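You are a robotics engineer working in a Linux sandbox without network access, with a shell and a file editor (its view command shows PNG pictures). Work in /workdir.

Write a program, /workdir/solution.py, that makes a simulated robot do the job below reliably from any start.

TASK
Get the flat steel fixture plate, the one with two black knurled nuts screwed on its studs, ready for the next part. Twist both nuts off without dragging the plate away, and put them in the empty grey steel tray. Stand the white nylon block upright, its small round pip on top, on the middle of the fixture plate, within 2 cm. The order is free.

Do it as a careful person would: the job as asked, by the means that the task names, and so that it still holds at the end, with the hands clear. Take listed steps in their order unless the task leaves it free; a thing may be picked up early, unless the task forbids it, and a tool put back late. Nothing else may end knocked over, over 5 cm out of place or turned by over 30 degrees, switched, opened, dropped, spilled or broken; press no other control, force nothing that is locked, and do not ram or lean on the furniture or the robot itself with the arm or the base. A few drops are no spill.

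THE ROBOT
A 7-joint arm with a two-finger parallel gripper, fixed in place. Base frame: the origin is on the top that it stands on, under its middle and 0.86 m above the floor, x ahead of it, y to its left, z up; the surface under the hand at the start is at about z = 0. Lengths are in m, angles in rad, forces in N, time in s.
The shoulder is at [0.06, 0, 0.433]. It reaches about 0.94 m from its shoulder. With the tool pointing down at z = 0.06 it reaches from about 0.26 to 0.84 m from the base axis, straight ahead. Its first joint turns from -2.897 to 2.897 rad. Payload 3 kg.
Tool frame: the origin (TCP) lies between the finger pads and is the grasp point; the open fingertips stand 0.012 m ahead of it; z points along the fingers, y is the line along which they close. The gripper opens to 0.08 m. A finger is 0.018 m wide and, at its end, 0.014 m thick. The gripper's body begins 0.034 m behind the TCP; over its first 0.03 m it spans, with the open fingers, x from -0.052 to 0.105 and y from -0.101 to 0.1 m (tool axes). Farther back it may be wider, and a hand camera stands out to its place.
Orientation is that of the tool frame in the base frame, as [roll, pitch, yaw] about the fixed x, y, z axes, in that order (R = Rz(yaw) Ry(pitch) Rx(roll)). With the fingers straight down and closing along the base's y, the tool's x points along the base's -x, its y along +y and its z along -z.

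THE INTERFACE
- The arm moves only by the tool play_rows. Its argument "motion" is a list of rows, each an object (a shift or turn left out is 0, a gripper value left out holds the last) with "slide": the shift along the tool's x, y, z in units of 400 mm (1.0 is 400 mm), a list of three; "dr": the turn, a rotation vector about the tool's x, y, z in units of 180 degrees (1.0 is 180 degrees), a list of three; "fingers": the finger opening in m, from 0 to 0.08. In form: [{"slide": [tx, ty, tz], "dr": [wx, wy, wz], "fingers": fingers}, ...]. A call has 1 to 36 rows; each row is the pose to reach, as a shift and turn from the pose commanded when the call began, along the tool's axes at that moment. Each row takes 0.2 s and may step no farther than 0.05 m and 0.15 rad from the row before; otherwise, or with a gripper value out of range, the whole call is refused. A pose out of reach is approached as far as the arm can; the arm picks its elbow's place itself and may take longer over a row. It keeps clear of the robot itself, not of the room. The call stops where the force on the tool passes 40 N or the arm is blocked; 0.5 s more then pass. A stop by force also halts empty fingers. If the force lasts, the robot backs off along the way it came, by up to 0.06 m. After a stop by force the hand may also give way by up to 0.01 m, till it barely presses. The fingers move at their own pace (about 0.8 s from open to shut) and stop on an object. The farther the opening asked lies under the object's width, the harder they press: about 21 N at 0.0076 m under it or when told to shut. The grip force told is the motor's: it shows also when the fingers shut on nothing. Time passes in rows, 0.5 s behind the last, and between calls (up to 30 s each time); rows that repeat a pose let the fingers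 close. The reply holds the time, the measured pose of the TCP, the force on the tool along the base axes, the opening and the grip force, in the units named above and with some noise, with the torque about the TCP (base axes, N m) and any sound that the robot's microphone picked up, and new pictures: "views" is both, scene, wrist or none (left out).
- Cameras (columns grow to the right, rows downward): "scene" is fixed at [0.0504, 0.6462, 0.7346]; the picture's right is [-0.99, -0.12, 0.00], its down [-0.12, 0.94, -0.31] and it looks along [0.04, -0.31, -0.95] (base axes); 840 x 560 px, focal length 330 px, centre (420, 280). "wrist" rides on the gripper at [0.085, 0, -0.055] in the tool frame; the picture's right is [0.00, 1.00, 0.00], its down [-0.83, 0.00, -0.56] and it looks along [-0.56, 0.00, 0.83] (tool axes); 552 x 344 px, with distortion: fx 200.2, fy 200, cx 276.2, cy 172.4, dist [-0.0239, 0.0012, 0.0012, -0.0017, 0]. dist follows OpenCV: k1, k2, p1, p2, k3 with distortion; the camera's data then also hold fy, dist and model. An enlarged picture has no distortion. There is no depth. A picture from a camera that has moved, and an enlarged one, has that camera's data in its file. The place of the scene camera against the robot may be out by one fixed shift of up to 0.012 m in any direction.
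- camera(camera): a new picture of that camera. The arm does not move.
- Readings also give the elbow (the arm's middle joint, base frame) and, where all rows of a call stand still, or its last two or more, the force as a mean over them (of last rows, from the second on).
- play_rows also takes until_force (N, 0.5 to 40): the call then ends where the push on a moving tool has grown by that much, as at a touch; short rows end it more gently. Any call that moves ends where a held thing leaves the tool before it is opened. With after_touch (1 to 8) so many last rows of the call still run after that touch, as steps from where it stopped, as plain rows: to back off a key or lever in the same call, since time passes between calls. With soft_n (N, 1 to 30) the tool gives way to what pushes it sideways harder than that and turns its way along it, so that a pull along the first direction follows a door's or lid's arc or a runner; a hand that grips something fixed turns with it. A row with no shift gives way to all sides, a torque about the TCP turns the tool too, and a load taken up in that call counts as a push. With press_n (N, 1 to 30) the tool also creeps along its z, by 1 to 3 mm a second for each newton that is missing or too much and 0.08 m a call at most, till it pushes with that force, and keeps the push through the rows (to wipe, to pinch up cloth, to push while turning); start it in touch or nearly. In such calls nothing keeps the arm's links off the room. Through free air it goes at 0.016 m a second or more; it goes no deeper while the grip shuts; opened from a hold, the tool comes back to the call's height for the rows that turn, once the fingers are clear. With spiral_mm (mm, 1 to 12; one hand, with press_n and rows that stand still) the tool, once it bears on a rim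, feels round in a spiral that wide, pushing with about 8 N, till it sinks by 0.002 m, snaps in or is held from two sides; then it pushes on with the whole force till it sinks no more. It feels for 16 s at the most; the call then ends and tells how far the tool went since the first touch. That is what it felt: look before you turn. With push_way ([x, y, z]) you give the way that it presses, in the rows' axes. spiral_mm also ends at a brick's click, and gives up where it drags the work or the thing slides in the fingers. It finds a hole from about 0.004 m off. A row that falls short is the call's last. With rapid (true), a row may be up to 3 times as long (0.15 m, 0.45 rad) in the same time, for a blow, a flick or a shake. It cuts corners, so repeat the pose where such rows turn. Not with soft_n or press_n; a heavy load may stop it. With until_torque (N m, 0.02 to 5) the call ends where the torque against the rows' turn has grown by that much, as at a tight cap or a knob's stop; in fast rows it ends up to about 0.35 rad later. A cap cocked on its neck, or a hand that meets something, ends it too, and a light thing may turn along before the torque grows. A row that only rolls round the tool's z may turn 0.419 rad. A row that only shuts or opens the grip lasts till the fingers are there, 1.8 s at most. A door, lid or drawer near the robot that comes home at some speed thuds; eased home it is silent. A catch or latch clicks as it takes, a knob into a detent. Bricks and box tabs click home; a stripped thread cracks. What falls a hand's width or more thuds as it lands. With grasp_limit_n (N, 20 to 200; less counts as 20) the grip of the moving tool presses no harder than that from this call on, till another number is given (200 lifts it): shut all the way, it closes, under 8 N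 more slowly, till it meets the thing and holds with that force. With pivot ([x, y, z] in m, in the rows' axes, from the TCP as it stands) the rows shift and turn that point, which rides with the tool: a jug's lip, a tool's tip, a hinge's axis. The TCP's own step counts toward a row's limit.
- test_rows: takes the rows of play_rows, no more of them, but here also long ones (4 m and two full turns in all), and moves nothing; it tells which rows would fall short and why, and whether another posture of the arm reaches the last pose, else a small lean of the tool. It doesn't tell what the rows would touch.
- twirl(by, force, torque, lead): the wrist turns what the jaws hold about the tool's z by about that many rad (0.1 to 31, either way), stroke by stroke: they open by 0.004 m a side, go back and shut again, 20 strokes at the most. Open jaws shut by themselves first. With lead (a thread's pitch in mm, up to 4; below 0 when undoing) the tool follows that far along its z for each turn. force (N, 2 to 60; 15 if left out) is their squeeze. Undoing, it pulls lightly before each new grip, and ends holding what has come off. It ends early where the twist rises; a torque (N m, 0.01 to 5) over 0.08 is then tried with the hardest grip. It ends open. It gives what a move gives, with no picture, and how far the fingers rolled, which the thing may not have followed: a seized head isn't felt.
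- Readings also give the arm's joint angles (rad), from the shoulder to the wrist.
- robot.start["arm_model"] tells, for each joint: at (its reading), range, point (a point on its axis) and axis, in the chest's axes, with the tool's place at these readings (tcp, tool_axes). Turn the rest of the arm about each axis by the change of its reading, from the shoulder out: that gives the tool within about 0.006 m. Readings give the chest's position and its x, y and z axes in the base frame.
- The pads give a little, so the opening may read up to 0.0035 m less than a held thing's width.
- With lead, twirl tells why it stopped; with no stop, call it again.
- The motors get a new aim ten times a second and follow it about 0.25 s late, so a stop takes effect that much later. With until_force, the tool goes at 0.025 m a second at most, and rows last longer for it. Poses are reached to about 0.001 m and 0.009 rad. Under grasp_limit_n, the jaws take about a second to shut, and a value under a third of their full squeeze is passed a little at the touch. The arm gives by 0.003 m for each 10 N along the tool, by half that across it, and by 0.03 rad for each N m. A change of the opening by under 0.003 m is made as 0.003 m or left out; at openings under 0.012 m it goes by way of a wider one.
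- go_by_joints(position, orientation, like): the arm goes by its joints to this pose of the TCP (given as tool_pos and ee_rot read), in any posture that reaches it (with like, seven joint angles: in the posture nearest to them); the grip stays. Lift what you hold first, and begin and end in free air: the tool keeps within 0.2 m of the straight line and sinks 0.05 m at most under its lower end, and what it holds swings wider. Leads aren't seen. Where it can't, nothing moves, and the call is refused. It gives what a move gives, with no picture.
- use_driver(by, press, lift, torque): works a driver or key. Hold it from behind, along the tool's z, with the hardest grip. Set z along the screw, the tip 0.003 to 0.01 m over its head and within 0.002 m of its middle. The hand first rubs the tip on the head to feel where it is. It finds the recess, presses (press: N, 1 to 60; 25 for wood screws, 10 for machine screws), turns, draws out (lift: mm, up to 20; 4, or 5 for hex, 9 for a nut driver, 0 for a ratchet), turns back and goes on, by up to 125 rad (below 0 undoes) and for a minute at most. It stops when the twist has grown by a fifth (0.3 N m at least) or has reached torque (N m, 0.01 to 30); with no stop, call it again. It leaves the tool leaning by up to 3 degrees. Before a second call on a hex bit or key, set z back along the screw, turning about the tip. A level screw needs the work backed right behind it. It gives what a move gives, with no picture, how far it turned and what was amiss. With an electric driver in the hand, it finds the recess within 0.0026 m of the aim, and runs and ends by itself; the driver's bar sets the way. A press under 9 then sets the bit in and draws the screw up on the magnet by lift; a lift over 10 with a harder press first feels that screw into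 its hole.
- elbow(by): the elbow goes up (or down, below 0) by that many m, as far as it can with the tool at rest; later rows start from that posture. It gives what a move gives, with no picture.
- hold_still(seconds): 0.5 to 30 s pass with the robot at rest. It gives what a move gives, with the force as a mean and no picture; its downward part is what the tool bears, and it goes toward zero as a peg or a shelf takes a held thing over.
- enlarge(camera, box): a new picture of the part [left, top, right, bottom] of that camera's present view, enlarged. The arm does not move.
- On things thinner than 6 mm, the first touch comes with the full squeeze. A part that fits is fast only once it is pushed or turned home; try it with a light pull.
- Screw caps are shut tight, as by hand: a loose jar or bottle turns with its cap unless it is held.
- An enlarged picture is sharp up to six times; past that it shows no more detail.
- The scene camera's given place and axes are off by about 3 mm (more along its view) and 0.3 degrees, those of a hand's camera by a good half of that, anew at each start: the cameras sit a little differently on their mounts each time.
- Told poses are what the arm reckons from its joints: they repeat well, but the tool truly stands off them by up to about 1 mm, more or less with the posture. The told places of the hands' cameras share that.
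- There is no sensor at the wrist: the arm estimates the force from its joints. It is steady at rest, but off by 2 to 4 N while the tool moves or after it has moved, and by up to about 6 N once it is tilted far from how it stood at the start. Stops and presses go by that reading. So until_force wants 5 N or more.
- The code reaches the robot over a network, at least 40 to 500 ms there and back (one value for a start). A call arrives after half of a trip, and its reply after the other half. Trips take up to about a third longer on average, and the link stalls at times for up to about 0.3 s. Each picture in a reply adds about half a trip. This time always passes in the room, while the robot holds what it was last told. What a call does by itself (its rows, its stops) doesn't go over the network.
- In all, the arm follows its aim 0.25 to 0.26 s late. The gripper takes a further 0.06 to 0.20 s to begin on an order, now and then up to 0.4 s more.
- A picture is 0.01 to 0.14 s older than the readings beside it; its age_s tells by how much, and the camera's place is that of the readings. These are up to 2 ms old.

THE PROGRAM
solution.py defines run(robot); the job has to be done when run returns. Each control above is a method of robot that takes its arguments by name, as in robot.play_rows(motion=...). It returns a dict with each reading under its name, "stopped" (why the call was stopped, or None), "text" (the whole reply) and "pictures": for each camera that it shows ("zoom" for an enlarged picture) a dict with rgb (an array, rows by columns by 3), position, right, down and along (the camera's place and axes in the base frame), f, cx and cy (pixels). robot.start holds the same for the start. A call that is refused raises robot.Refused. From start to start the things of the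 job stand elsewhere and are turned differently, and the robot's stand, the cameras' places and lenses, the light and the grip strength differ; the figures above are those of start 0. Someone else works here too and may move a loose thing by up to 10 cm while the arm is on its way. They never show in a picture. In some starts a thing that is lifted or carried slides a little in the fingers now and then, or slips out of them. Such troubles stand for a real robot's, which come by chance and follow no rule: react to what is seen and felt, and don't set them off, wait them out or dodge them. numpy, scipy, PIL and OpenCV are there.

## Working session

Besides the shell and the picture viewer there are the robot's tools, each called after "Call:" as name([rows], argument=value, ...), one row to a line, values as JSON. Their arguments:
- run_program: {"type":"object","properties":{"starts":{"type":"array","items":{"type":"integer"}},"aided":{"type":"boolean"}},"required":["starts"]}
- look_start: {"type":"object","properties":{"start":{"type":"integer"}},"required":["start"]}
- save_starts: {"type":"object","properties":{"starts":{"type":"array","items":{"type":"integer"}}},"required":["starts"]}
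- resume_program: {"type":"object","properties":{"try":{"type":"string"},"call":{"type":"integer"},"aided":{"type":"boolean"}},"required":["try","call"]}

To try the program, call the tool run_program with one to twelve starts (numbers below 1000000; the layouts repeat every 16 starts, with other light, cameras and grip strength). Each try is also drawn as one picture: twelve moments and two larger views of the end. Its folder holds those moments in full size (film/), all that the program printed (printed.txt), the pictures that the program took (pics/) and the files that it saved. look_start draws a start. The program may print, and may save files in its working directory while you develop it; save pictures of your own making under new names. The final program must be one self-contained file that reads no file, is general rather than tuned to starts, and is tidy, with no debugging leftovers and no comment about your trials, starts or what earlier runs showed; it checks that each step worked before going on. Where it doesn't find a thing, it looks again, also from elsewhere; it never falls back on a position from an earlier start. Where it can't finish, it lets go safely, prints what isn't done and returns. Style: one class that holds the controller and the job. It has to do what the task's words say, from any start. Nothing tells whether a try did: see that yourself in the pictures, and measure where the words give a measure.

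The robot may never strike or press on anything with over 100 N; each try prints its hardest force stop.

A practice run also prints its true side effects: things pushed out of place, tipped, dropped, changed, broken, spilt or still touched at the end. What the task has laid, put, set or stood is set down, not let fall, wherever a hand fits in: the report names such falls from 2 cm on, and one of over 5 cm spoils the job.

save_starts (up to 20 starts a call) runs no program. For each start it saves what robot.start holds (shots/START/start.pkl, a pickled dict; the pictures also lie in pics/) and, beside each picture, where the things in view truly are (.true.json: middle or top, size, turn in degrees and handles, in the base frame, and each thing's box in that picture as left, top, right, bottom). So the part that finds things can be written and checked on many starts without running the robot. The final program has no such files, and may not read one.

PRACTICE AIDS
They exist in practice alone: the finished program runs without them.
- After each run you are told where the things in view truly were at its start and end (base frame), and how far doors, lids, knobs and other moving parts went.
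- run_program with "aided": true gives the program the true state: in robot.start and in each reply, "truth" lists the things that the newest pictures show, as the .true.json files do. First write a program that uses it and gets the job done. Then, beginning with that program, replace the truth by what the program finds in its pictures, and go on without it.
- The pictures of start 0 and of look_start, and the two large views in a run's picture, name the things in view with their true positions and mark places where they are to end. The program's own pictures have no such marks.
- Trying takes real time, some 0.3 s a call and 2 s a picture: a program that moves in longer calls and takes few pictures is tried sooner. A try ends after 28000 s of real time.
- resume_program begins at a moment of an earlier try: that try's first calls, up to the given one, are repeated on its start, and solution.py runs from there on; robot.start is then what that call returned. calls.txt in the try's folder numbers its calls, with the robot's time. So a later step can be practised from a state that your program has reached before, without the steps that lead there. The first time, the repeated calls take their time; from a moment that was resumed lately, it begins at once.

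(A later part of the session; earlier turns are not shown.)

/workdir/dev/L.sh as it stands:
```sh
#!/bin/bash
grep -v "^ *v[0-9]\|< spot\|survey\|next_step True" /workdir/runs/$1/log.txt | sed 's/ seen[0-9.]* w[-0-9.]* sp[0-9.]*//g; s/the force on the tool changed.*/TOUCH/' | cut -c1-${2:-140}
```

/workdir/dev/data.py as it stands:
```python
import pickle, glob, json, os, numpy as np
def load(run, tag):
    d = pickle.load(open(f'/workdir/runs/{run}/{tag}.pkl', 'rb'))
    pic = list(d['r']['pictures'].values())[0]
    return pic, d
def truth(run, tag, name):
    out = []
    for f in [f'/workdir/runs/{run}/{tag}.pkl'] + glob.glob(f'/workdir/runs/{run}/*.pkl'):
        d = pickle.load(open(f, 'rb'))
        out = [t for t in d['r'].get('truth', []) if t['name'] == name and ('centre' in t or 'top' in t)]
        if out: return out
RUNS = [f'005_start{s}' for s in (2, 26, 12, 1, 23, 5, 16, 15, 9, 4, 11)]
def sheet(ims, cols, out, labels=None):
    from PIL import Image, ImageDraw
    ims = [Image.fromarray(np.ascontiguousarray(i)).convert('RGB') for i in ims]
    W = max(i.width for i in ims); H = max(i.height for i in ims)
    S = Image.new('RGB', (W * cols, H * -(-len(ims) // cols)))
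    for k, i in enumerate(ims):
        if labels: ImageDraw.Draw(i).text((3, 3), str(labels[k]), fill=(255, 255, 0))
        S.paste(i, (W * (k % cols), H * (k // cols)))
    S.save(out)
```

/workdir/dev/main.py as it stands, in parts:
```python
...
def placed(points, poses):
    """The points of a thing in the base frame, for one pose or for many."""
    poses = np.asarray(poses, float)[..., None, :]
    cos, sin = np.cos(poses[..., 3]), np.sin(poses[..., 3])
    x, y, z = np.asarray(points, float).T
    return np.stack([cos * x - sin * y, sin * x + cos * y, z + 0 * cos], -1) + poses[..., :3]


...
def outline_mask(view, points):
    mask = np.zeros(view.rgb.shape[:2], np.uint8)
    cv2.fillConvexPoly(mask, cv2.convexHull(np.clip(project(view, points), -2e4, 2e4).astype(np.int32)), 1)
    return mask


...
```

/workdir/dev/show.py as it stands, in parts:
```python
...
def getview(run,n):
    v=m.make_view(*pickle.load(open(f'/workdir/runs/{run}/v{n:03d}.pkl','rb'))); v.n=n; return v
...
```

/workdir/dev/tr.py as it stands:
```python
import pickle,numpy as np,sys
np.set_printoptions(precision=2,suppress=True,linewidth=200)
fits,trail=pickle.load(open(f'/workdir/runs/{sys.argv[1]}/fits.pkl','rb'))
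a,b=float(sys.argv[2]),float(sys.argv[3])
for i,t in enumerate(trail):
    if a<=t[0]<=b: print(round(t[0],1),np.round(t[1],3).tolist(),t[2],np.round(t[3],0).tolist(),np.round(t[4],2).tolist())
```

```bash
cd /workdir; python3 dev/tr.py 017_start239 470 515; echo; python3 dev/tr.py 017_start243 355 372;  for r in 017_start240 017_start252 016_start219 017_start241 016_start215 013_start219; do echo $r; grep -B3 "left the tool" runs/$r/log.txt | grep -v "^ *v[0-9]"| cut -c1-150; done; grep -i "thud\|sound" runs/017_start243/calls.txt | head
```

```text
471.8 [0.603, 0.2, 0.25, 0.358, 0.002] 0.0541 [0.0, -1.0, -2.0] [-1.68, -0.83, 1.93, 2.04, 0.97, 1.01, -0.61]
477.2 [0.696, 0.234, 0.17, 3.138, 0.001] 0.0541 [-0.0, -0.0, -1.0] [-2.25, -0.87, 2.51, 1.65, 0.65, 0.84, -3.15]
481.0 [0.695, 0.234, 0.092, 3.138, 0.001] 0.0541 [-1.0, -0.0, -2.0] [-2.3, -1.02, 2.58, 1.58, 0.72, 0.75, -3.19]
482.0 [0.696, 0.234, 0.092, 3.147, 0.002] 0.0541 [-1.0, -0.0, -2.0] [-2.31, -1.02, 2.58, 1.58, 0.72, 0.75, -3.19]
486.6 [0.696, 0.233, 0.032, 3.139, 0.002] 0.0541 [0.0, -0.0, -0.0] [-2.32, -1.17, 2.6, 1.48, 0.81, 0.72, -3.22]
488.4 [0.696, 0.233, 0.032, 3.139, 0.002] 0.03 [0.0, -0.0, -0.0] [-2.32, -1.17, 2.6, 1.49, 0.81, 0.72, -3.22]
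489.7 [0.695, 0.234, 0.097, 3.139, 0.002] 0.03 [-0.0, -0.0, -4.0] [-2.26, -1.04, 2.53, 1.58, 0.78, 0.78, -3.21]
492.5 [0.471, 0.042, 0.1, 3.182, -0.009] 0.03 [0.0, -1.0, -3.0] [-2.6, -0.48, 2.86, 2.55, 0.77, 0.18, -3.65]
495.9 [0.472, 0.043, 0.17, 3.184, -0.014] 0.03 [0.0, -0.0, -2.0] [-2.34, -0.26, 2.54, 2.64, 0.47, 0.33, -3.42]
497.3 [0.44, 0.015, 0.125, 3.193, -0.002] 0.03 [-1.0, -1.0, -2.0] [-2.66, -0.35, 2.86, 2.69, 0.69, 0.15, -3.66]
499.8 [0.44, 0.016, 0.17, 3.194, -0.004] 0.03 [-1.0, 0.0, -2.0] [-2.38, -0.19, 2.53, 2.75, 0.44, 0.26, -3.47]
501.0 [0.429, 0.007, 0.13, 3.192, -0.007] 0.03 [1.0, 1.0, -2.0] [-2.67, -0.32, 2.85, 2.73, 0.65, 0.14, -3.65]
503.3 [0.429, 0.007, 0.17, 3.194, -0.007] 0.03 [-0.0, -2.0, -3.0] [-2.45, -0.16, 2.56, 2.79, 0.38, 0.24, -3.44]
504.4 [0.425, 0.003, 0.132, 3.194, -0.004] 0.03 [-1.0, -1.0, -2.0] [-2.68, -0.3, 2.85, 2.75, 0.66, 0.13, -3.66]
506.6 [0.425, 0.004, 0.171, 3.194, -0.004] 0.03 [-1.0, -0.0, -3.0] [-2.45, -0.15, 2.55, 2.81, 0.35, 0.23, -3.43]
512.4 [0.425, 0.004, 0.171, 0.512, -0.0] 0.03 [0.0, 1.0, -1.0] [0.2, 0.12, -0.16, 2.82, 0.09, 0.2, -0.56]
513.9 [0.42, 0.001, 0.097, 0.056, 0.005] 0.03 [-1.0, -1.0, -0.0] [0.08, 0.41, 0.02, 2.75, 0.39, -0.01, -0.36]

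356.1 [0.376, 0.374, 0.052, -0.424, -0.0] 0.0277 [0.0, -3.0, -1.0] [0.96, 0.68, -0.05, 2.31, 0.22, 0.15, 1.13]
359.2 [0.376, 0.375, 0.054, 1.393, -0.002] 0.0277 [-1.0, 1.0, -1.0] [0.64, 0.69, 0.14, 2.29, -0.52, 0.19, -0.13]
360.0 [0.376, 0.375, 0.054, 1.391, -0.002] 0.0277 [-1.0, 1.0, -1.0] [0.64, 0.69, 0.14, 2.29, -0.52, 0.19, -0.13]
361.5 [0.376, 0.375, 0.059, 1.089, -0.004] 0.0277 [0.0, 1.0, -1.0] [0.69, 0.67, 0.12, 2.3, -0.4, 0.18, 0.08]
363.8 [0.376, 0.375, 0.075, 1.091, -0.004] 0.0277 [0.0, -0.0, -2.0] [0.67, 0.62, 0.14, 2.33, -0.39, 0.21, 0.07]
364.8 [0.376, 0.375, 0.074, 1.367, -0.002] 0.0277 [0.0, -0.0, -2.0] [0.61, 0.63, 0.18, 2.32, -0.49, 0.22, -0.13]
366.2 [0.376, 0.375, 0.085, 1.365, -0.002] 0.0277 [1.0, 0.0, -2.0] [0.6, 0.6, 0.19, 2.33, -0.48, 0.24, -0.14]
368.5 [0.448, 0.45, 0.086, 2.411, -0.002] 0.0 [1.0, -1.0, -1.0] [0.39, 0.83, 0.44, 1.94, -0.67, 0.53, -1.11]
369.4 [0.448, 0.45, 0.086, 2.411, -0.002] 0.0 [1.0, 0.0, -1.0] [0.39, 0.83, 0.44, 1.94, -0.67, 0.52, -1.11]
370.4 [0.448, 0.45, 0.086, 2.411, -0.002] 0.0101 [1.0, 0.0, -1.0] [0.39, 0.83, 0.44, 1.94, -0.67, 0.52, -1.11]
017_start240
> store_nut [] t 168.4
 < choose [[0.5277, 0.5285, 0.018, 3.9326, 0.0]; 0.0375]
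 > carry [[0.5277, 0.5285, 0.018, 3.9326, 0.0]] t 168.4
    STOP 172.1 [0.4932, 0.4933, 0.0857, 3.0106, 0.002] w 0.0 F [-0.1, -0.7, 0.8] stopped in row 15: the held thing left the tool; the commanded pose i
017_start252
> store_nut [] t 184.8
 < choose [[0.5998, 0.5995, 0.0217, 3.932, 0.3]; 0.0373]
 > carry [[0.5998, 0.5995, 0.0217, 3.932, 0.3]] t 184.8
    STOP 186.6 [0.517, 0.5165, 0.0897, 1.7457, 0.052] w 0.0 F [-1.7, 0.6, 0.6] stopped in row 4: the held thing left the tool; the commanded pose is n
016_start219
> store_nut [] t 429.4
 < choose [[0.5856, 0.599, 0.0212, 3.9327, 0.3]; 0.0378]
 > carry [[0.5856, 0.599, 0.0212, 3.9327, 0.3]] t 429.4
    STOP 432.3 [0.4461, 0.4489, 0.095, 1.9113, 0.068] w 0.0 F [0.7, 0.9, 0.8] stopped in row 5: the held thing left the tool; the commanded pose is no
017_start241
  > take [BLOCK[0.262, 0.5797, 0.0, 0.787]] t 414.3
> stand_block [] t 415.5
 > carry [[0.4373, 0.4366, 0.0439, 0.7763, 0.002]] t 415.5
    STOP 417.8 [0.3192, 0.5323, 0.0894, 0.7786, 0.0] w 0.0 F [-0.6, -0.1, -0.3] stopped in row 3: the held thing left the tool; the commanded pose is 
016_start215
  > take [BLOCK[0.4898, 0.717, 0.0, 0.798]] t 475.3
> stand_block [] t 477.4
 > carry [[0.4378, 0.4366, 0.0521, 0.7903, 0.595]] t 477.4
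    STOP 479.8 [0.4835, 0.6876, 0.097, 3.9604, 0.594] w 0.0 F [4.5, 0.9, 1.8] stopped in row 4: the held thing left the tool; the commanded pose is no
013_start219
 < pick_up fn
 > stand_block [fn] t 611.0
  > carry [[0.4379, 0.4381, 0.0442, 0.7888, 0.002]; fn] t 611.0
     STOP 614.2 [0.2766, 0.5433, 0.0898, 0.7836, -0.001] w 0.0 F [-1.2, 0.2, -0.2] stopped in row 4: the held thing left the tool; the commanded pose 
--
 < pick_up fn
 > stand_block [fn] t 706.2
  > carry [[0.4373, 0.4378, 0.0439, 3.9304, -0.004]; fn] t 706.2
     STOP 708.0 [0.2692, 0.6067, 0.089, 2.5116, -0.002] w 0.0263 F [0.0, 0.4, 0.4] stopped in row 3: the held thing left the tool; the commanded pose 
```

View /workdir/runs/017_start243/film.png

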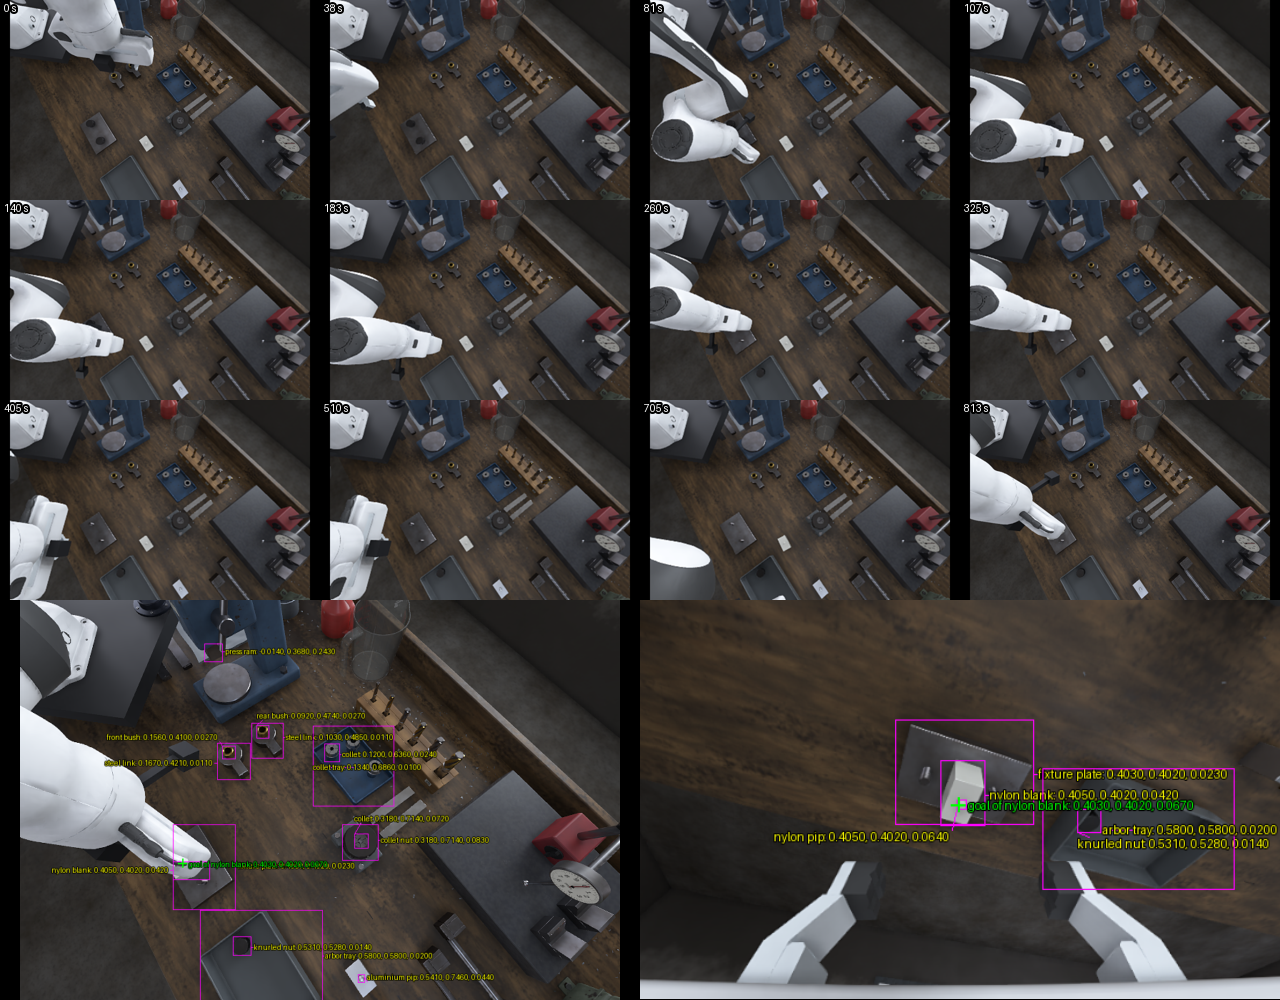

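```bash
cd /workdir; python3 dev/tr.py 017_start239 375 472 | cut -d' ' -f1-6,11-; echo; python3 dev/tr.py 017_start271 385 500 | cut -d' ' -f1-6,11- | head -24; grep -A22 "> look_at_block" runs/017_start240/log.txt | head -40 | cut -c1-170
```

```text
376.2 [0.38, -0.002, 0.053, -1.297, -0.002] [-0.11, 0.59, 0.22, 2.77, 0.56, -0.24, 0.82]
377.2 [0.38, -0.002, 0.053, -1.194, -0.005] [-0.11, 0.59, 0.21, 2.77, 0.51, -0.25, 0.76]
378.0 [0.38, -0.002, 0.053, -1.194, -0.005] [-0.11, 0.59, 0.21, 2.77, 0.51, -0.25, 0.76]
379.5 [0.38, -0.002, 0.053, -1.494, -0.005] [-0.13, 0.6, 0.26, 2.76, 0.64, -0.25, 0.95]
380.9 [0.38, -0.002, 0.053, -1.496, -0.005] [-0.13, 0.6, 0.26, 2.76, 0.64, -0.25, 0.95]
381.8 [0.38, -0.003, 0.054, -1.296, -0.005] [-0.12, 0.59, 0.22, 2.77, 0.56, -0.24, 0.82]
382.6 [0.38, -0.002, 0.054, -1.313, 0.0] [-0.12, 0.59, 0.22, 2.77, 0.56, -0.24, 0.83]
383.8 [0.38, -0.002, 0.054, -1.313, 0.0] [-0.12, 0.59, 0.22, 2.77, 0.56, -0.24, 0.83]
388.0 [0.379, -0.002, 0.061, 2.294, -0.003] [0.18, 0.6, -0.38, 2.7, -1.04, -0.24, -1.4]
390.3 [0.38, -0.002, 0.076, 2.292, -0.002] [0.08, 0.52, -0.3, 2.73, -1.08, -0.17, -1.4]
392.0 [0.38, -0.002, 0.076, 0.496, 0.003] [0.02, 0.48, -0.09, 2.83, -0.25, -0.17, -0.3]
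393.4 [0.38, -0.002, 0.085, 0.489, 0.003] [0.01, 0.44, -0.08, 2.85, -0.26, -0.14, -0.3]
398.7 [0.637, 0.002, 0.086, 3.142, 0.004] [-0.61, 0.85, 0.56, 1.99, -0.86, 0.56, -2.58]
403.3 [0.637, 0.002, 0.048, 3.149, 0.003] [-0.56, 0.93, 0.5, 1.93, -0.91, 0.52, -2.56]
407.6 [0.638, 0.001, 0.02, 3.14, 0.003] [-0.53, 1.0, 0.46, 1.89, -0.93, 0.48, -2.53]
408.4 [0.637, 0.001, 0.02, 3.14, 0.003] [-0.53, 1.0, 0.46, 1.89, -0.93, 0.48, -2.53]
409.4 [0.637, 0.001, 0.02, 3.14, 0.003] [-0.53, 1.0, 0.46, 1.89, -0.93, 0.48, -2.53]
410.8 [0.637, 0.001, 0.08, 3.14, 0.003] [-0.6, 0.86, 0.55, 1.98, -0.86, 0.55, -2.57]
412.2 [0.638, 0.0, 0.17, 3.14, 0.005] [-0.71, 0.67, 0.7, 2.07, -0.72, 0.66, -2.66]
415.6 [0.654, 0.001, 0.211, 1.507, 0.002] [-0.46, 0.51, 0.46, 2.04, -0.36, 0.68, -1.26]
418.9 [0.669, 0.002, 0.251, 0.004, -0.003] [-0.2, 0.42, 0.21, 2.0, -0.13, 0.73, 0.08]
421.9 [0.656, 0.048, 0.199, -1.299, -0.003] [0.08, 0.49, 0.01, 2.03, -0.01, 0.62, 1.39]
426.3 [0.634, -0.035, 0.2, 0.807, -0.002] [-0.45, 0.47, 0.38, 2.12, -0.31, 0.6, -0.65]
430.7 [0.719, -0.011, 0.2, 2.9, 0.0] [-0.65, 0.8, 0.72, 1.74, -0.68, 0.86, -2.52]
437.6 [0.419, -0.001, 0.17, 1.611, -0.0] [-0.73, 0.15, 0.62, 2.83, -0.42, 0.21, -1.31]
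441.2 [0.42, 0.0, 0.33, 0.004, 0.002] [-0.77, -0.58, 0.82, 2.76, 0.56, 0.88, -0.42]
445.9 [0.666, 0.276, 0.199, -0.943, -0.0] [-1.99, -0.91, 2.28, 1.7, 0.83, 0.95, 0.9]
450.3 [0.676, 0.189, 0.201, 1.154, 0.002] [-2.23, -0.74, 2.47, 1.82, 0.61, 0.81, -1.23]
454.8 [0.746, 0.242, 0.2, 3.256, 0.002] [-2.34, -0.95, 2.51, 1.4, 0.61, 0.99, -3.22]
458.5 [0.719, 0.237, 0.226, 1.744, -0.002] [-2.12, -0.96, 2.26, 1.53, 0.82, 1.05, -1.82]
461.5 [0.696, 0.235, 0.251, 0.353, -0.002] [-1.94, -1.01, 2.03, 1.62, 0.98, 1.15, -0.51]
462.5 [0.65, 0.218, 0.251, 0.357, -0.006] [-1.81, -0.91, 1.99, 1.85, 0.96, 1.07, -0.57]
463.7 [0.667, 0.171, 0.25, 0.351, 0.011] [-1.9, -0.92, 2.0, 1.83, 0.96, 1.09, -0.64]
465.0 [0.696, 0.234, 0.251, 0.348, 0.001] [-1.95, -1.0, 2.04, 1.63, 0.96, 1.14, -0.5]
466.2 [0.632, 0.265, 0.251, 0.356, -0.012] [-1.73, -0.91, 1.99, 1.85, 0.97, 1.06, -0.49]
467.4 [0.603, 0.2, 0.25, 0.358, 0.0] [-1.68, -0.83, 1.93, 2.04, 0.97, 1.01, -0.62]
471.8 [0.603, 0.2, 0.25, 0.358, 0.002] [-1.68, -0.83, 1.93, 2.04, 0.97, 1.01, -0.61]

385.6 [0.378, 0.0, 0.085, 2.299, 0.0] [0.06, 0.48, -0.28, 2.75, -1.09, -0.15, -1.4]
387.6 [0.378, 0.0, 0.085, 0.503, 0.0] [0.03, 0.44, -0.09, 2.85, -0.25, -0.16, -0.3]
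393.3 [0.642, -0.008, 0.084, 3.135, -0.002] [-0.62, 0.86, 0.56, 1.96, -0.86, 0.57, -2.59]
398.2 [0.642, -0.008, 0.046, 3.14, -0.002] [-0.58, 0.95, 0.51, 1.91, -0.9, 0.53, -2.58]
402.1 [0.643, -0.008, 0.021, 3.14, -0.002] [-0.55, 1.01, 0.48, 1.87, -0.92, 0.51, -2.56]
403.0 [0.643, -0.008, 0.021, 3.14, -0.002] [-0.55, 1.01, 0.48, 1.87, -0.92, 0.51, -2.56]
404.3 [0.642, -0.008, 0.02, 3.149, 0.0] [-0.54, 1.0, 0.47, 1.87, -0.93, 0.5, -2.56]
405.2 [0.642, -0.008, 0.02, 3.149, 0.0] [-0.54, 1.0, 0.47, 1.87, -0.93, 0.5, -2.56]
406.4 [0.642, -0.008, 0.02, 3.149, 0.0] [-0.54, 1.0, 0.47, 1.87, -0.93, 0.5, -2.56]
407.9 [0.642, -0.008, 0.081, 3.149, 0.003] [-0.61, 0.87, 0.56, 1.96, -0.86, 0.56, -2.61]
409.0 [0.642, -0.008, 0.169, 3.149, 0.003] [-0.73, 0.68, 0.7, 2.05, -0.72, 0.67, -2.69]
412.7 [0.657, -0.003, 0.212, 1.514, -0.0] [-0.47, 0.52, 0.47, 2.03, -0.36, 0.67, -1.28]
416.0 [0.67, -0.0, 0.25, -0.004, 0.002] [-0.2, 0.43, 0.21, 1.98, -0.13, 0.74, 0.09]
419.2 [0.657, 0.049, 0.199, -1.299, 0.005] [0.07, 0.49, 0.01, 2.03, -0.0, 0.62, 1.38]
423.9 [0.636, -0.036, 0.2, 0.803, 0.002] [-0.45, 0.48, 0.38, 2.11, -0.31, 0.6, -0.65]
428.5 [0.719, -0.011, 0.2, 2.903, -0.002] [-0.64, 0.8, 0.72, 1.74, -0.67, 0.86, -2.52]
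434.7 [0.419, -0.0, 0.17, 1.566, -0.002] [-0.71, 0.15, 0.6, 2.83, -0.41, 0.21, -1.28]
438.6 [0.42, 0.0, 0.329, -0.002, -0.002] [-0.75, -0.57, 0.8, 2.77, 0.54, 0.87, -0.4]
444.0 [0.666, 0.274, 0.2, -0.946, -0.002] [-2.01, -0.89, 2.3, 1.7, 0.8, 0.93, 0.92]
448.7 [0.675, 0.186, 0.2, 1.157, -0.0] [-2.26, -0.72, 2.5, 1.82, 0.59, 0.8, -1.23]
454.1 [0.745, 0.238, 0.199, 3.241, 0.0] [-2.35, -0.95, 2.52, 1.41, 0.61, 0.98, -3.21]
457.9 [0.719, 0.236, 0.225, 1.739, -0.002] [-2.09, -0.99, 2.2, 1.53, 0.87, 1.08, -1.84]
461.1 [0.698, 0.235, 0.251, 0.353, 0.0] [-1.94, -1.03, 2.01, 1.61, 1.0, 1.17, -0.52]
462.3 [0.65, 0.217, 0.25, 0.356, -0.002] [-1.79, -0.95, 1.96, 1.84, 1.0, 1.1, -0.58]
 > look_at_block [] t 453.3
  > find [[rec; rec; rec]; [0.4003, 0.4024, 0.0, 0.7943]] t 453.3
     v39 [0.4002, 0.4026, 0.3297, 0.8676, -0.002]
   < spot [BLOCK[0.385, 0.6993, 0.0, 0.798] s0.60/0.42 seen1.00 w0.09 sp0.69; BLOCK_ON_END[0.0619, 0.8674, 0.0, 2.1597] s0.35/0.03 seen1.00 w0.25 sp1.19; BLOCK_ON_SIDE[0.
     v40 [0.4002, 0.4026, 0.3297, 0.8676, -0.002]
  < find BLOCK[0.385, 0.6998, 0.0, 0.798] s0.74/0.56 seen1.00 w0.08 sp0.62
  > survey [[0.385, 0.6998, 0.0, 0.798]; 0.0700] t 456.8
     v41 [0.3342, 0.7072, 0.1979, -0.1656, 0.004]
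     v42 [0.4035, 0.6534, 0.2007, 1.9386, -0.002]
     v43 [0.3949, 0.6935, 0.2, 4.0406, -0.003]
  < survey [rec; rec; rec]
  > find [[rec; rec; rec]; [0.4003, 0.4024, 0.0, 0.7943]] t 469.9
     v44 [0.4012, 0.4022, 0.3311, 0.8726, -0.004]
   < spot [BLOCK[0.3848, 0.7003, 0.0, 0.798] s0.59/0.41 seen1.00 w0.09 sp0.72; BLOCK_ON_END[0.0284, 0.8333, 0.0, 2.3175] s0.43/0.05 seen0.66 w0.20 sp1.24; BLOCK_ON_SIDE[0
     v45 [0.4012, 0.4022, 0.3311, 0.8726, -0.004]
  < find BLOCK[0.3848, 0.7003, 0.0, 0.798] s0.75/0.56 seen1.00 w0.08 sp0.61
  > survey [[0.3848, 0.7003, 0.0, 0.798]; 0.0700] t 476.8
     v46 [0.3342, 0.7085, 0.1987, -0.1626, 0.004]
     v47 [0.4027, 0.653, 0.2, 1.9386, -0.001]
     v48 [0.3949, 0.6945, 0.2001, 4.0366, 0.002]
  < survey [rec; rec; rec]
  > find [[rec; rec; rec]; [0.4003, 0.4024, 0.0, 0.7943]] t 489.7
     v49 [0.4012, 0.4023, 0.3297, 0.8706, 0.002]
--
 > look_at_block [] t 553.7
  > find [[rec; rec; rec]; [0.4007, 0.4024, 0.0, 0.7943]] t 553.7
     v64 [0.4008, 0.4037, 0.3305, 0.8676, 0.005]
   < spot [BLOCK[0.3844, 0.7004, 0.0, 0.798] s0.60/0.41 seen1.00 w0.09 sp0.69; BLOCK_ON_END[0.0283, 0.8333, 0.0, 2.3175] s0.42/0.01 seen0.69 w0.20 sp1.26; BLOCK[0.1023, 0
     v65 [0.4008, 0.4037, 0.3305, 0.8676, 0.005]
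  < find BLOCK[0.3848, 0.7005, 0.0, 0.798] s0.75/0.56 seen1.00 w0.09 sp0.62
  > survey [[0.3848, 0.7005, 0.0, 0.798]; 0.0700] t 557.0
     v66 [0.3357, 0.7079, 0.1993, -0.1616, 0.002]
     v67 [0.4028, 0.6542, 0.2009, 1.9376, -0.004]
     v68 [0.3945, 0.6948, 0.1995, 4.0356, -0.007]
  < survey [rec; rec; rec]
  > find [[rec; rec; rec]; [0.4007, 0.4024, 0.0, 0.7943]] t 569.4
     v69 [0.4014, 0.4024, 0.3307, 0.8706, 0.002]
   < spot [BLOCK[0.3848, 0.7004, 0.0, 0.798] s0.60/0.42 seen1.00 w0.09 sp0.71; BLOCK_ON_END[0.0286, 0.8333, 0.0, 2.2798] s0.41/-0.01 seen0.69 w0.19 sp1.23; BLOCK_ON_END[0
     v70 [0.4014, 0.4024, 0.3307, 0.8706, 0.002]
  < find BLOCK[0.385, 0.7008, 0.0, 0.798] s0.75/0.56 seen1.00 w0.08 sp0.63
```

```bash
cd /workdir/dev; cat show.py | head -40; python3 - <<'E'
import pickle,numpy as np
fits,trail=pickle.load(open('/workdir/runs/017_start240/fits.pkl','rb'))
for f in fits:
    if f[0]==[41,42,43]: print(f[1],np.round(f[2],3),np.round(f[3:],2))
E
python3 show.py 017_start240 40 41 42 43
```

```text
"""show.py run v1 v2 ... : views with their best fits -> view/a.png"""
import sys, pickle, numpy as np, cv2
sys.path.insert(0,'/workdir/dev')
import main as m
from data import sheet
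def getview(run,n):
    v=m.make_view(*pickle.load(open(f'/workdir/runs/{run}/v{n:03d}.pkl','rb'))); v.n=n; return v
def fits(run):
    return pickle.load(open(f'/workdir/runs/{run}/fits.pkl','rb'))[0]
def draw(img,v,shape,pose,col,text=''):
    px=m.project(v,m.placed(shape.points,pose))
    cv2.polylines(img,[cv2.convexHull(np.round(np.clip(px,-3000,3000)*8).astype(np.int32))],True,col,1,cv2.LINE_AA,3)
    if text: cv2.putText(img,text,tuple(int(x) for x in np.clip([px[:,0].min(),px[:,1].min()-3],[0,20],[470,340])),0,0.4,col,1,cv2.LINE_AA)
def picture(run,n,gain=1.3):
    v=getview(run,n); img=np.clip(v.rgb*gain,0,255).astype(np.uint8)
    edge=cv2.morphologyEx(v.hidden.astype(np.uint8),cv2.MORPH_GRADIENT,np.ones((2,2),np.uint8))>0; img[edge]=(90,90,255)
    done=[]
    for ns,name,pose,s,w,*_ in sorted([f for f in fits(run) if n in f[0]],key=lambda f:-(f[3]+f[4])):
        if len(done)<4 and all(np.linalg.norm(pose[:2]-p[:2])>.02 or name[:3]!=k[:3] for k,p in done):
            done.append((name,pose)); draw(img,v,getattr(m,name),pose,(0,255,0) if w>.09 else (255,80,80),f'{name.replace("_ON_","")[:6]} {s:.2f}/{w:.2f}')
    return img
if __name__=='__main__':
    ims=[];lab=[];run=None
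    for a in sys.argv[1:]:
        if 'start' in a: run=a
        else: ims.append(picture(run,int(a))); lab.append(f'{run} v{a}')
    sheet(ims,min(3,len(ims)),'/workdir/view/a.png',lab)
BLOCK [0.385 0.699 0.    0.798] [0.69 0.34 1.   0.06 1.52]
BLOCK [0.385 0.713 0.    2.369] [ 0.31 -0.09  0.94  0.06  1.51]
BLOCK_ON_SIDE [0.383 0.696 0.    0.798] [ 0.15 -0.14  1.    0.06  1.53]
BLOCK_ON_SIDE [0.386 0.698 0.    2.369] [ 0.17 -0.06  1.    0.06  1.52]
BLOCK_ON_END [0.386 0.7   0.    0.798] [ 0.44 -0.04  0.99  0.06  1.5 ]
BLOCK_ON_END [0.386 0.709 0.    2.369] [ 0.26 -0.06  0.95  0.06  1.53]
```

View /workdir/view/a.png

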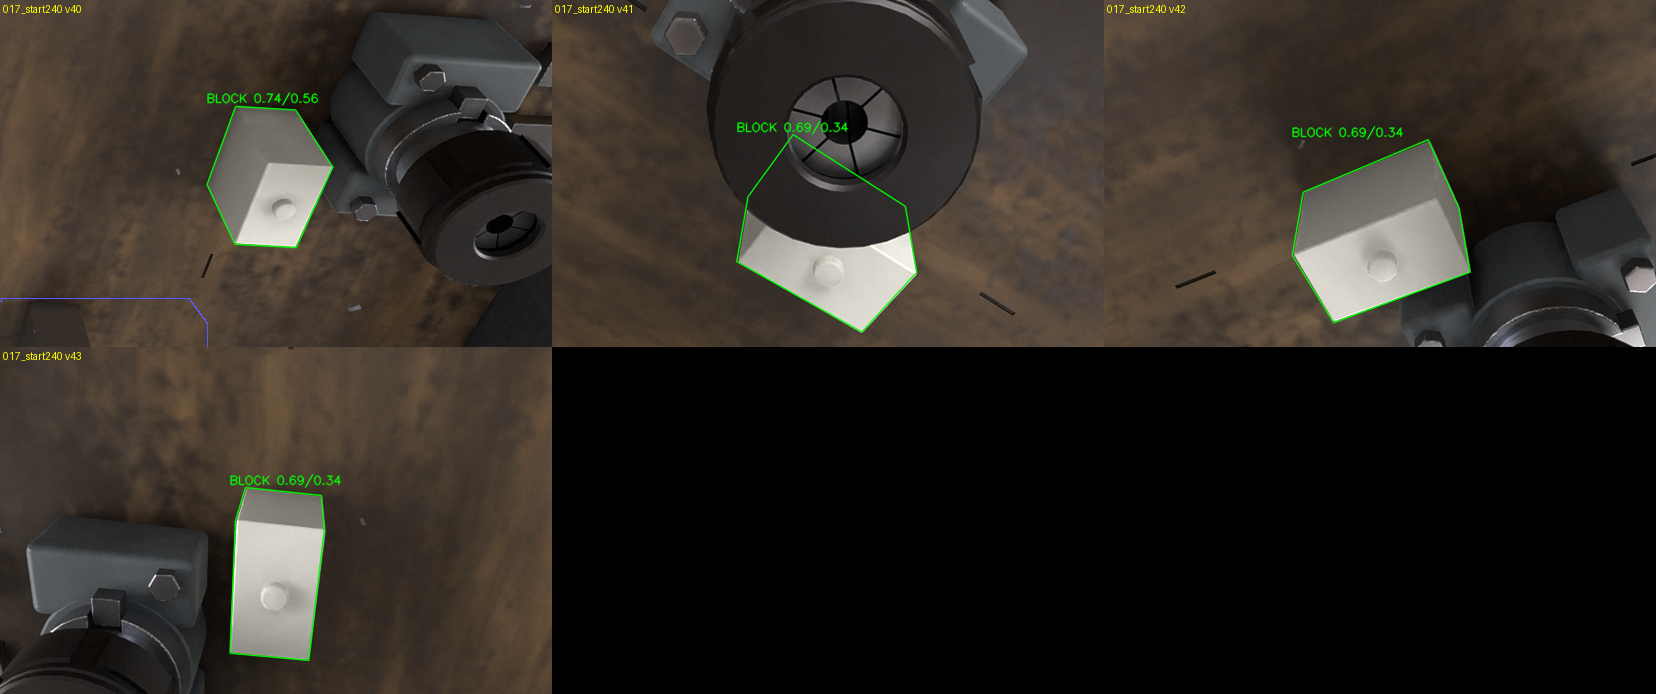

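```bash
cd /workdir/dev; cat > t10.py <<'E'
"""per-view spread of logged multi-view fits"""
import sys,glob,os,pickle,numpy as np
sys.path.insert(0,'/workdir/dev')
import main as m
from show import getview,fits
from multiprocessing import Pool
def one(run):
    out=[];cache={}
    for ns,name,pose,s,w,seen,warm,spread in fits(run):
        if len(ns)<3 or seen<.6 or not (s>.3 if name[:3]=='NUT' else (s>.2 and w>.09)): continue
        shape=getattr(m,name); mid=shape.points.mean(0); core=m.placed(mid+.8*(shape.points-mid),pose); sp=[]
        for n in ns:
            if n not in cache: cache[n]=getview(run,n)
            v=cache[n]; t=v.tone[(m.outline_mask(v,core)>0)&~v.hidden]
            if len(t): sp.append(np.ptp(np.percentile(t[:,0],[10,90])))
        out.append((run,ns[0],name,pose,s,w,spread,sp))
    return out
if __name__=='__main__':
    runs=[os.path.basename(r) for r in sorted(glob.glob('/workdir/runs/01[67]_start*'))]
    with Pool(6) as p: res=sum(p.map(one,runs),[])
    pickle.dump(res,open('/tmp/t10.pkl','wb'))
E
nproc; time python3 t10.py; python3 - <<'E'
import pickle,numpy as np
res=pickle.load(open('/tmp/t10.pkl','rb'))
B=[r for r in res if r[2][:3]=='BLO']
print('block pooled',np.round(np.percentile([r[6] for r in B],[0,10,50,90,100]),2),'median',np.round(np.percentile([np.median(r[7]) for r in B],[0,10,50,90,100]),2))
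N=[r for r in res if r[2][:3]=='NUT' and r[4]>.36]
print(len(N))
for r in N:
    if (r[6]>.4)!=(np.median(r[7])>.4): print(r[0],r[1],r[2],np.round(r[3],3),round(r[4],2),round(r[5],2),round(r[6],2),np.round(r[7],2))
T=[r for r in N if r[6]>.4 and r[4]>.45]
print('nuts pooled',np.round(np.percentile([r[6] for r in T],[0,2,10,50,90,100]),2),'median',np.round(np.percentile([np.median(r[7]) for r in T],[0,2,10,50,90,100]),2))
E
```

```text
2
block pooled [0.3  0.48 0.61 1.51 1.57] median [0.17 0.33 0.49 0.63 0.65]
1060
016_start213 14 NUT [0.566 0.564 0.004 0.524] 0.48 0.02 0.65 [0.4  1.   0.39]
016_start213 14 NUT [0.566 0.564 0.004 2.094] 0.48 0.02 0.65 [0.4  1.   0.39]
016_start213 14 NUT [0.565 0.564 0.004 0.   ] 0.47 0.02 0.65 [0.4  0.99 0.39]
016_start213 14 NUT [0.565 0.564 0.004 1.571] 0.47 0.02 0.65 [0.4  0.99 0.39]
016_start213 14 NUT [0.566 0.564 0.004 2.618] 0.48 0.03 0.65 [0.4  1.   0.39]
016_start213 14 NUT [5.660e-01 5.640e-01 4.000e-03 4.189e+00] 0.48 0.03 0.65 [0.4  1.   0.39]
016_start213 14 NUT [0.566 0.564 0.004 0.   ] 0.47 0.02 0.64 [0.4  0.98 0.39]
016_start213 14 NUT [0.566 0.564 0.004 1.571] 0.47 0.02 0.64 [0.4  0.98 0.39]
016_start213 21 NUT_ON_SIDE [0.596 0.596 0.004 1.047] 0.39 0.07 0.54 [0.31 0.97 0.13]
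016_start213 21 NUT [0.566 0.564 0.004 0.524] 0.47 0.04 0.63 [0.39 0.96 0.35]
016_start213 21 NUT [0.566 0.564 0.004 2.094] 0.47 0.04 0.63 [0.39 0.96 0.35]
016_start213 38 NUT [0.566 0.564 0.004 1.571] 0.44 0.02 0.62 [0.39 0.93 0.35]
016_start213 38 NUT [0.566 0.564 0.004 3.142] 0.44 0.02 0.62 [0.39 0.93 0.35]
016_start213 38 NUT [0.566 0.564 0.004 2.618] 0.44 0.03 0.62 [0.39 0.93 0.35]
016_start213 38 NUT [5.660e-01 5.640e-01 4.000e-03 4.189e+00] 0.44 0.03 0.62 [0.39 0.93 0.35]
016_start213 38 NUT_ON_SIDE [5.960e-01 5.950e-01 4.000e-03 4.189e+00] 0.39 0.07 0.61 [0.24 1.03 0.1 ]
016_start213 38 NUT [0.566 0.563 0.004 1.047] 0.44 0.03 0.62 [0.39 0.94 0.33]
016_start213 38 NUT [0.566 0.563 0.004 2.618] 0.44 0.03 0.62 [0.39 0.94 0.33]
016_start213 38 NUT [0.566 0.563 0.004 0.524] 0.44 0.03 0.62 [0.39 0.93 0.32]
016_start213 38 NUT [0.566 0.563 0.004 2.094] 0.44 0.03 0.62 [0.39 0.93 0.32]
016_start213 38 NUT [0.566 0.564 0.004 0.   ] 0.44 0.02 0.62 [0.39 0.93 0.35]
016_start213 38 NUT [0.566 0.564 0.004 1.571] 0.44 0.02 0.62 [0.39 0.93 0.35]
016_start215 21 NUT_ON_SIDE [0.598 0.584 0.004 1.571] 0.37 0.03 0.4 [0.11 0.9  0.13]
016_start225 21 NUT_ON_SIDE [5.880e-01 5.940e-01 4.000e-03 4.189e+00] 0.36 0.04 0.64 [0.21 1.06 0.17]
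016_start225 21 NUT_ON_SIDE [5.880e-01 5.940e-01 4.000e-03 4.189e+00] 0.36 0.04 0.62 [0.21 1.07 0.18]
016_start230 14 NUT_ON_SIDE [0.569 0.564 0.004 2.618] 0.36 0.03 0.4 [0.17 0.86 0.34]
016_start230 21 NUT_ON_SIDE [0.595 0.597 0.004 2.618] 0.37 0.02 0.55 [0.66 0.12 0.14]
016_start230 21 NUT_ON_SIDE [0.567 0.561 0.004 1.047] 0.36 0.03 0.55 [0.17 1.01 0.17]
016_start230 38 NUT_ON_SIDE [5.670e-01 5.610e-01 4.000e-03 4.189e+00] 0.37 0.03 0.58 [0.17 0.99 0.17]
016_start230 38 NUT_ON_SIDE [0.596 0.592 0.004 1.047] 0.4 0.06 0.72 [0.35 1.08 0.12]
016_start230 38 NUT_ON_SIDE [0.595 0.597 0.004 2.618] 0.38 0.05 0.47 [0.64 0.38 0.13]
016_start230 38 NUT_ON_SIDE [5.660e-01 5.610e-01 4.000e-03 4.189e+00] 0.37 0.03 0.6 [0.18 1.   0.18]
016_start234 14 NUT_ON_SIDE [0.609 0.592 0.004 1.571] 0.4 0.04 0.73 [0.38 1.14 0.08]
016_start234 14 NUT_ON_SIDE [0.608 0.592 0.004 1.571] 0.41 0.04 0.81 [0.39 1.15 0.08]
016_start234 21 NUT_ON_SIDE [0.609 0.592 0.004 1.571] 0.37 0.02 0.79 [0.37 1.14 0.08]
016_start234 21 NUT_ON_SIDE [0.609 0.592 0.004 1.571] 0.37 0.02 0.77 [0.39 1.14 0.08]
016_start237 21 NUT_ON_SIDE [5.880e-01 5.930e-01 4.000e-03 4.189e+00] 0.37 0.03 0.7 [0.2  1.06 0.17]
016_start237 21 NUT_ON_SIDE [0.588 0.593 0.004 1.047] 0.37 0.03 0.71 [0.21 1.06 0.17]
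016_start237 38 NUT_ON_SIDE [5.880e-01 5.930e-01 4.000e-03 4.189e+00] 0.37 0.04 0.72 [0.19 1.1  0.19]
016_start238 14 NUT_ON_SIDE [5.320e-01 5.310e-01 4.000e-03 4.189e+00] 0.36 -0.01 0.71 [0.35 0.3  0.76]
016_start238 21 NUT_ON_SIDE [0.553 0.561 0.004 1.571] 0.39 0.03 0.58 [0.12 1.02 0.37]
017_start239 26 NUT_ON_SIDE [0.637 0.    0.004 3.083] 0.37 0.0 0.84 [0.13 0.23 0.91]
017_start239 43 NUT_ON_SIDE [0.638 0.    0.004 0.   ] 0.36 0.0 0.83 [0.2  0.3  0.91]
017_start240 13 NUT_ON_SIDE [0.484 0.488 0.    1.571] 0.47 0.09 0.47 [0.38 0.17]
017_start240 13 NUT_ON_SIDE [0.485 0.488 0.    2.094] 0.46 0.12 0.47 [0.36 0.25]
017_start240 85 NUT_ON_SIDE [0.562 0.553 0.004 2.094] 0.36 -0.01 0.49 [0.46 0.09 0.09]
017_start240 110 NUT_ON_SIDE [0.565 0.551 0.004 1.571] 0.38 0.03 0.44 [0.15 0.75 0.29]
017_start240 160 NUT_ON_SIDE [0.565 0.552 0.004 1.571] 0.39 0.03 0.47 [0.13 0.7  0.32]
017_start240 185 NUT_ON_SIDE [0.565 0.551 0.004 1.571] 0.38 0.03 0.53 [0.12 0.66 0.34]
017_start240 210 NUT_ON_SIDE [0.565 0.551 0.004 1.571] 0.38 0.02 0.51 [0.16 0.67 0.29]
017_start241 37 NUT [0.562 0.566 0.004 1.571] 0.45 0.01 0.72 [0.4  1.03 0.37]
017_start241 37 NUT [0.562 0.566 0.004 3.142] 0.45 0.01 0.72 [0.4  1.03 0.37]
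017_start241 37 NUT [0.562 0.566 0.004 1.571] 0.44 0.01 0.71 [0.39 1.03 0.34]
017_start241 37 NUT [0.562 0.566 0.004 3.142] 0.44 0.01 0.71 [0.39 1.03 0.34]
017_start243 30 NUT_ON_SIDE [0.533 0.531 0.004 2.094] 0.43 0.01 1.01 [0.71 0.08]
017_start248 21 NUT_ON_SIDE [6.000e-01 5.840e-01 4.000e-03 4.189e+00] 0.36 0.05 0.59 [0.38 0.97 0.11]
017_start248 38 NUT_ON_SIDE [0.6   0.584 0.004 1.047] 0.37 0.05 0.59 [0.38 1.04 0.12]
017_start249 21 NUT_ON_SIDE [0.566 0.553 0.004 1.571] 0.39 0.02 0.47 [0.11 0.82 0.29]
017_start249 38 NUT_ON_SIDE [0.563 0.555 0.004 2.094] 0.38 -0.0 0.53 [0.51 0.11 0.1 ]
017_start252 17 NUT_ON_SIDE [0.443 0.443 0.02  0.524] 0.4 0.02 0.59 [0.27 0.55 0.21]
017_start252 17 NUT_ON_SIDE [0.444 0.447 0.02  2.094] 0.52 0.19 0.54 [0.34 0.47 0.19]
017_start252 17 NUT_ON_SIDE [0.444 0.441 0.02  1.047] 0.43 0.05 0.59 [0.26 0.57 0.23]
017_start252 17 NUT_ON_SIDE [0.443 0.446 0.02  2.618] 0.5 0.14 0.54 [0.36 0.47 0.23]
017_start271 25 NUT_ON_SIDE [ 0.644 -0.009  0.004  3.142] 0.37 0.01 0.74 [0.12 0.11 0.8 ]
nuts pooled [0.47 0.56 0.65 0.9  1.03 1.75] median [0.27 0.4  0.46 0.78 0.92 1.47]
real	0m6.904s
user	0m11.154s
sys	0m1.439s
```

```bash
cd /workdir; python3 - <<'E'
import pickle,numpy as np,glob
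for r in sorted(glob.glob('runs/01[367]_start*')):
    fits,trail=pickle.load(open(r+'/fits.pkl','rb'))
    q=np.array([t[4] for t in trail]); 
    low=q[q[:,1]<.3]
    print(r[5:],'q3',q[:,2].min().round(2),q[:,2].max().round(2),'q5',q[:,4].min().round(2),q[:,4].max().round(2),'q7',q[:,6].min().round(2),q[:,6].max().round(2),'| q2<.3: q3',low[:,2].min().round(2),low[:,2].max().round(2))
E
bash dev/L.sh 017_start240 150 | grep -v "roll\|> take " | sed -n '/slipped/,/> unscrew/p' | head -40
```

```text
013_start208 q3 -0.22 1.07 q5 -1.28 0.09 q7 -3.32 1.51 | q2<.3: q3 -0.22 0.96
013_start210 q3 -0.43 0.95 q5 -1.28 0.26 q7 -3.29 1.95 | q2<.3: q3 -0.43 0.72
013_start212 q3 -0.43 0.75 q5 -1.11 0.43 q7 -3.36 1.38 | q2<.3: q3 -0.39 -0.0
013_start213 q3 -0.38 0.94 q5 -1.2 0.22 q7 -3.38 1.53 | q2<.3: q3 -0.38 0.76
013_start215 q3 -0.39 1.38 q5 -1.2 0.23 q7 -3.35 1.75 | q2<.3: q3 -0.39 1.38
013_start216 q3 -0.72 0.95 q5 -1.09 0.47 q7 -3.4 1.56 | q2<.3: q3 -0.72 0.4
013_start217 q3 -0.06 0.91 q5 -1.27 0.0 q7 -3.29 1.49 | q2<.3: q3 -0.06 0.77
013_start219 q3 -0.48 1.12 q5 -1.19 0.3 q7 -3.36 1.67 | q2<.3: q3 -0.48 0.83
013_start220 q3 -0.63 0.75 q5 -1.11 0.43 q7 -3.31 1.49 | q2<.3: q3 -0.63 -0.15
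013_start223 q3 -0.75 0.69 q5 -2.86 0.26 q7 -3.47 1.32 | q2<.3: q3 -0.29 0.69
016_start213 q3 -0.38 0.95 q5 -0.97 0.48 q7 -2.83 1.71 | q2<.3: q3 -0.38 0.51
016_start215 q3 -0.4 0.9 q5 -1.29 0.52 q7 -2.96 1.91 | q2<.3: q3 -0.4 0.5
016_start219 q3 -0.48 0.96 q5 -1.1 0.59 q7 -2.83 1.5 | q2<.3: q3 -0.48 0.73
016_start223 q3 -0.29 1.33 q5 -2.18 0.46 q7 -3.03 2.08 | q2<.3: q3 -0.29 0.78
016_start225 q3 -1.06 0.97 q5 -0.97 1.0 q7 -2.93 1.58 | q2<.3: q3 -1.06 0.78
016_start227 q3 -0.06 1.03 q5 -1.07 0.19 q7 -2.81 1.6 | q2<.3: q3 -0.05 0.63
016_start230 q3 -0.08 0.98 q5 -1.15 0.23 q7 -2.83 1.56 | q2<.3: q3 0.04 0.79
016_start234 q3 -0.11 0.89 q5 -1.09 0.56 q7 -2.83 1.5 | q2<.3: q3 0.07 0.7
016_start237 q3 -0.33 0.93 q5 -0.98 0.45 q7 -2.82 1.55 | q2<.3: q3 -0.33 0.51
016_start238 q3 -0.09 1.01 q5 -1.27 0.18 q7 -2.78 1.62 | q2<.3: q3 -0.01 0.82
017_start239 q3 -0.89 2.86 q5 -1.08 0.98 q7 -3.66 1.41 | q2<.3: q3 -0.89 2.86
017_start240 q3 -0.21 1.32 q5 -1.09 0.74 q7 -2.81 1.62 | q2<.3: q3 0.05 1.32
017_start241 q3 -0.08 1.01 q5 -1.22 0.23 q7 -2.82 1.62 | q2<.3: q3 0.0 0.78
017_start242 q3 -0.26 1.01 q5 -1.25 0.75 q7 -2.81 1.6 | q2<.3: q3 -0.26 0.84
017_start243 q3 -0.36 1.26 q5 -1.21 0.75 q7 -2.69 1.76 | q2<.3: q3 -0.36 1.26
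017_start244 q3 -0.49 0.84 q5 -1.08 0.58 q7 -2.82 1.49 | q2<.3: q3 -0.49 0.0
017_start246 q3 -0.08 0.98 q5 -0.98 0.22 q7 -2.83 1.57 | q2<.3: q3 0.05 0.8
017_start248 q3 -0.34 0.93 q5 -0.98 0.44 q7 -2.82 1.54 | q2<.3: q3 -0.34 0.51
017_start249 q3 -0.25 0.95 q5 -1.24 0.75 q7 -2.81 1.55 | q2<.3: q3 -0.25 0.61
017_start252 q3 -0.26 0.81 q5 -1.05 0.4 q7 -2.87 1.47 | q2<.3: q3 -0.26 0.04
017_start255 q3 -0.63 2.08 q5 -1.78 0.92 q7 -2.93 1.73 | q2<.3: q3 -0.63 2.08
017_start271 q3 -0.48 2.87 q5 -1.09 1.01 q7 -3.66 1.4 | q2<.3: q3 -0.47 2.87
 ! carry RuntimeError('the nut slipped out of the fingers')
! store_nut RuntimeError('the nut slipped out of the fingers')
> get_clear [] t 172.8
> take_next [] t 177.7
  < look_again [TRAY[0.5783, 0.5799, 0.0, 0.791] s0.45/0.32; rec]
 < nuts_in_tray []
  < look_again [PLATE[0.4014, 0.4026, 0.0, 0.7943] s0.55/0.45; rec]
 < nuts_on_studs [NUT[0.3733, 0.3741, 0.028, 0.0]]
 > find_stray_nut [[NUT[0.3733, 0.3741, 0.028, 0.0]]] t 199.1
 < find_stray_nut NUT[0.4844, 0.4852, 0.0, 1.0472] s0.63/0.37
 > pick_up [NUT[0.4844, 0.4852, 0.0, 1.0472] s0.63/0.37] t 210.7
  > scan [NUT[0.4844, 0.4852, 0.0, 1.0472] s0.63/0.37] t 210.7
  < scan NUT[0.4844, 0.4856, 0.0, 1.0472]
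  < choose [[0.4816, 0.4808, 0.015, 4.1888, 0.1]; 0.0520]
  < still_there NUT[0.4848, 0.4862, 0.0, 1.0472] s0.72/0.46
> store_nut [] t 242.7
 < choose [[0.5249, 0.5258, 0.0208, 3.9326, 0.0]; 0.0370]
 > carry [[0.5249, 0.5258, 0.0208, 3.9326, 0.0]] t 242.7
 < still_there TRAY[0.5781, 0.5799, 0.0, 0.791] s0.61/0.52
 > set_down [[0.5249, 0.5258, 0.0208, 3.9326, 0.0]] t 245.5
    STOP 253.8 [0.5253, 0.5264, 0.0216, 3.9306, 0.0] w 0.027 F [0.9, 0.2, 2.5] stopped in row 16: TOUCH
 < set_down True
> take_next [] t 257.1
  < look_again [TRAY[0.5783, 0.5795, 0.0, 0.791] s0.44/0.31; rec]
 < nuts_in_tray [NUT[0.5264, 0.5312, 0.004, 1.5708] s0.50/0.01]
  < look_again [PLATE[0.4014, 0.4024, 0.0, 0.7943] s0.56/0.47; rec]
 < nuts_on_studs [NUT[0.3733, 0.3738, 0.028, 0.0]]
 > unscrew [NUT[0.3733, 0.3738, 0.028, 0.0]] t 281.9
```

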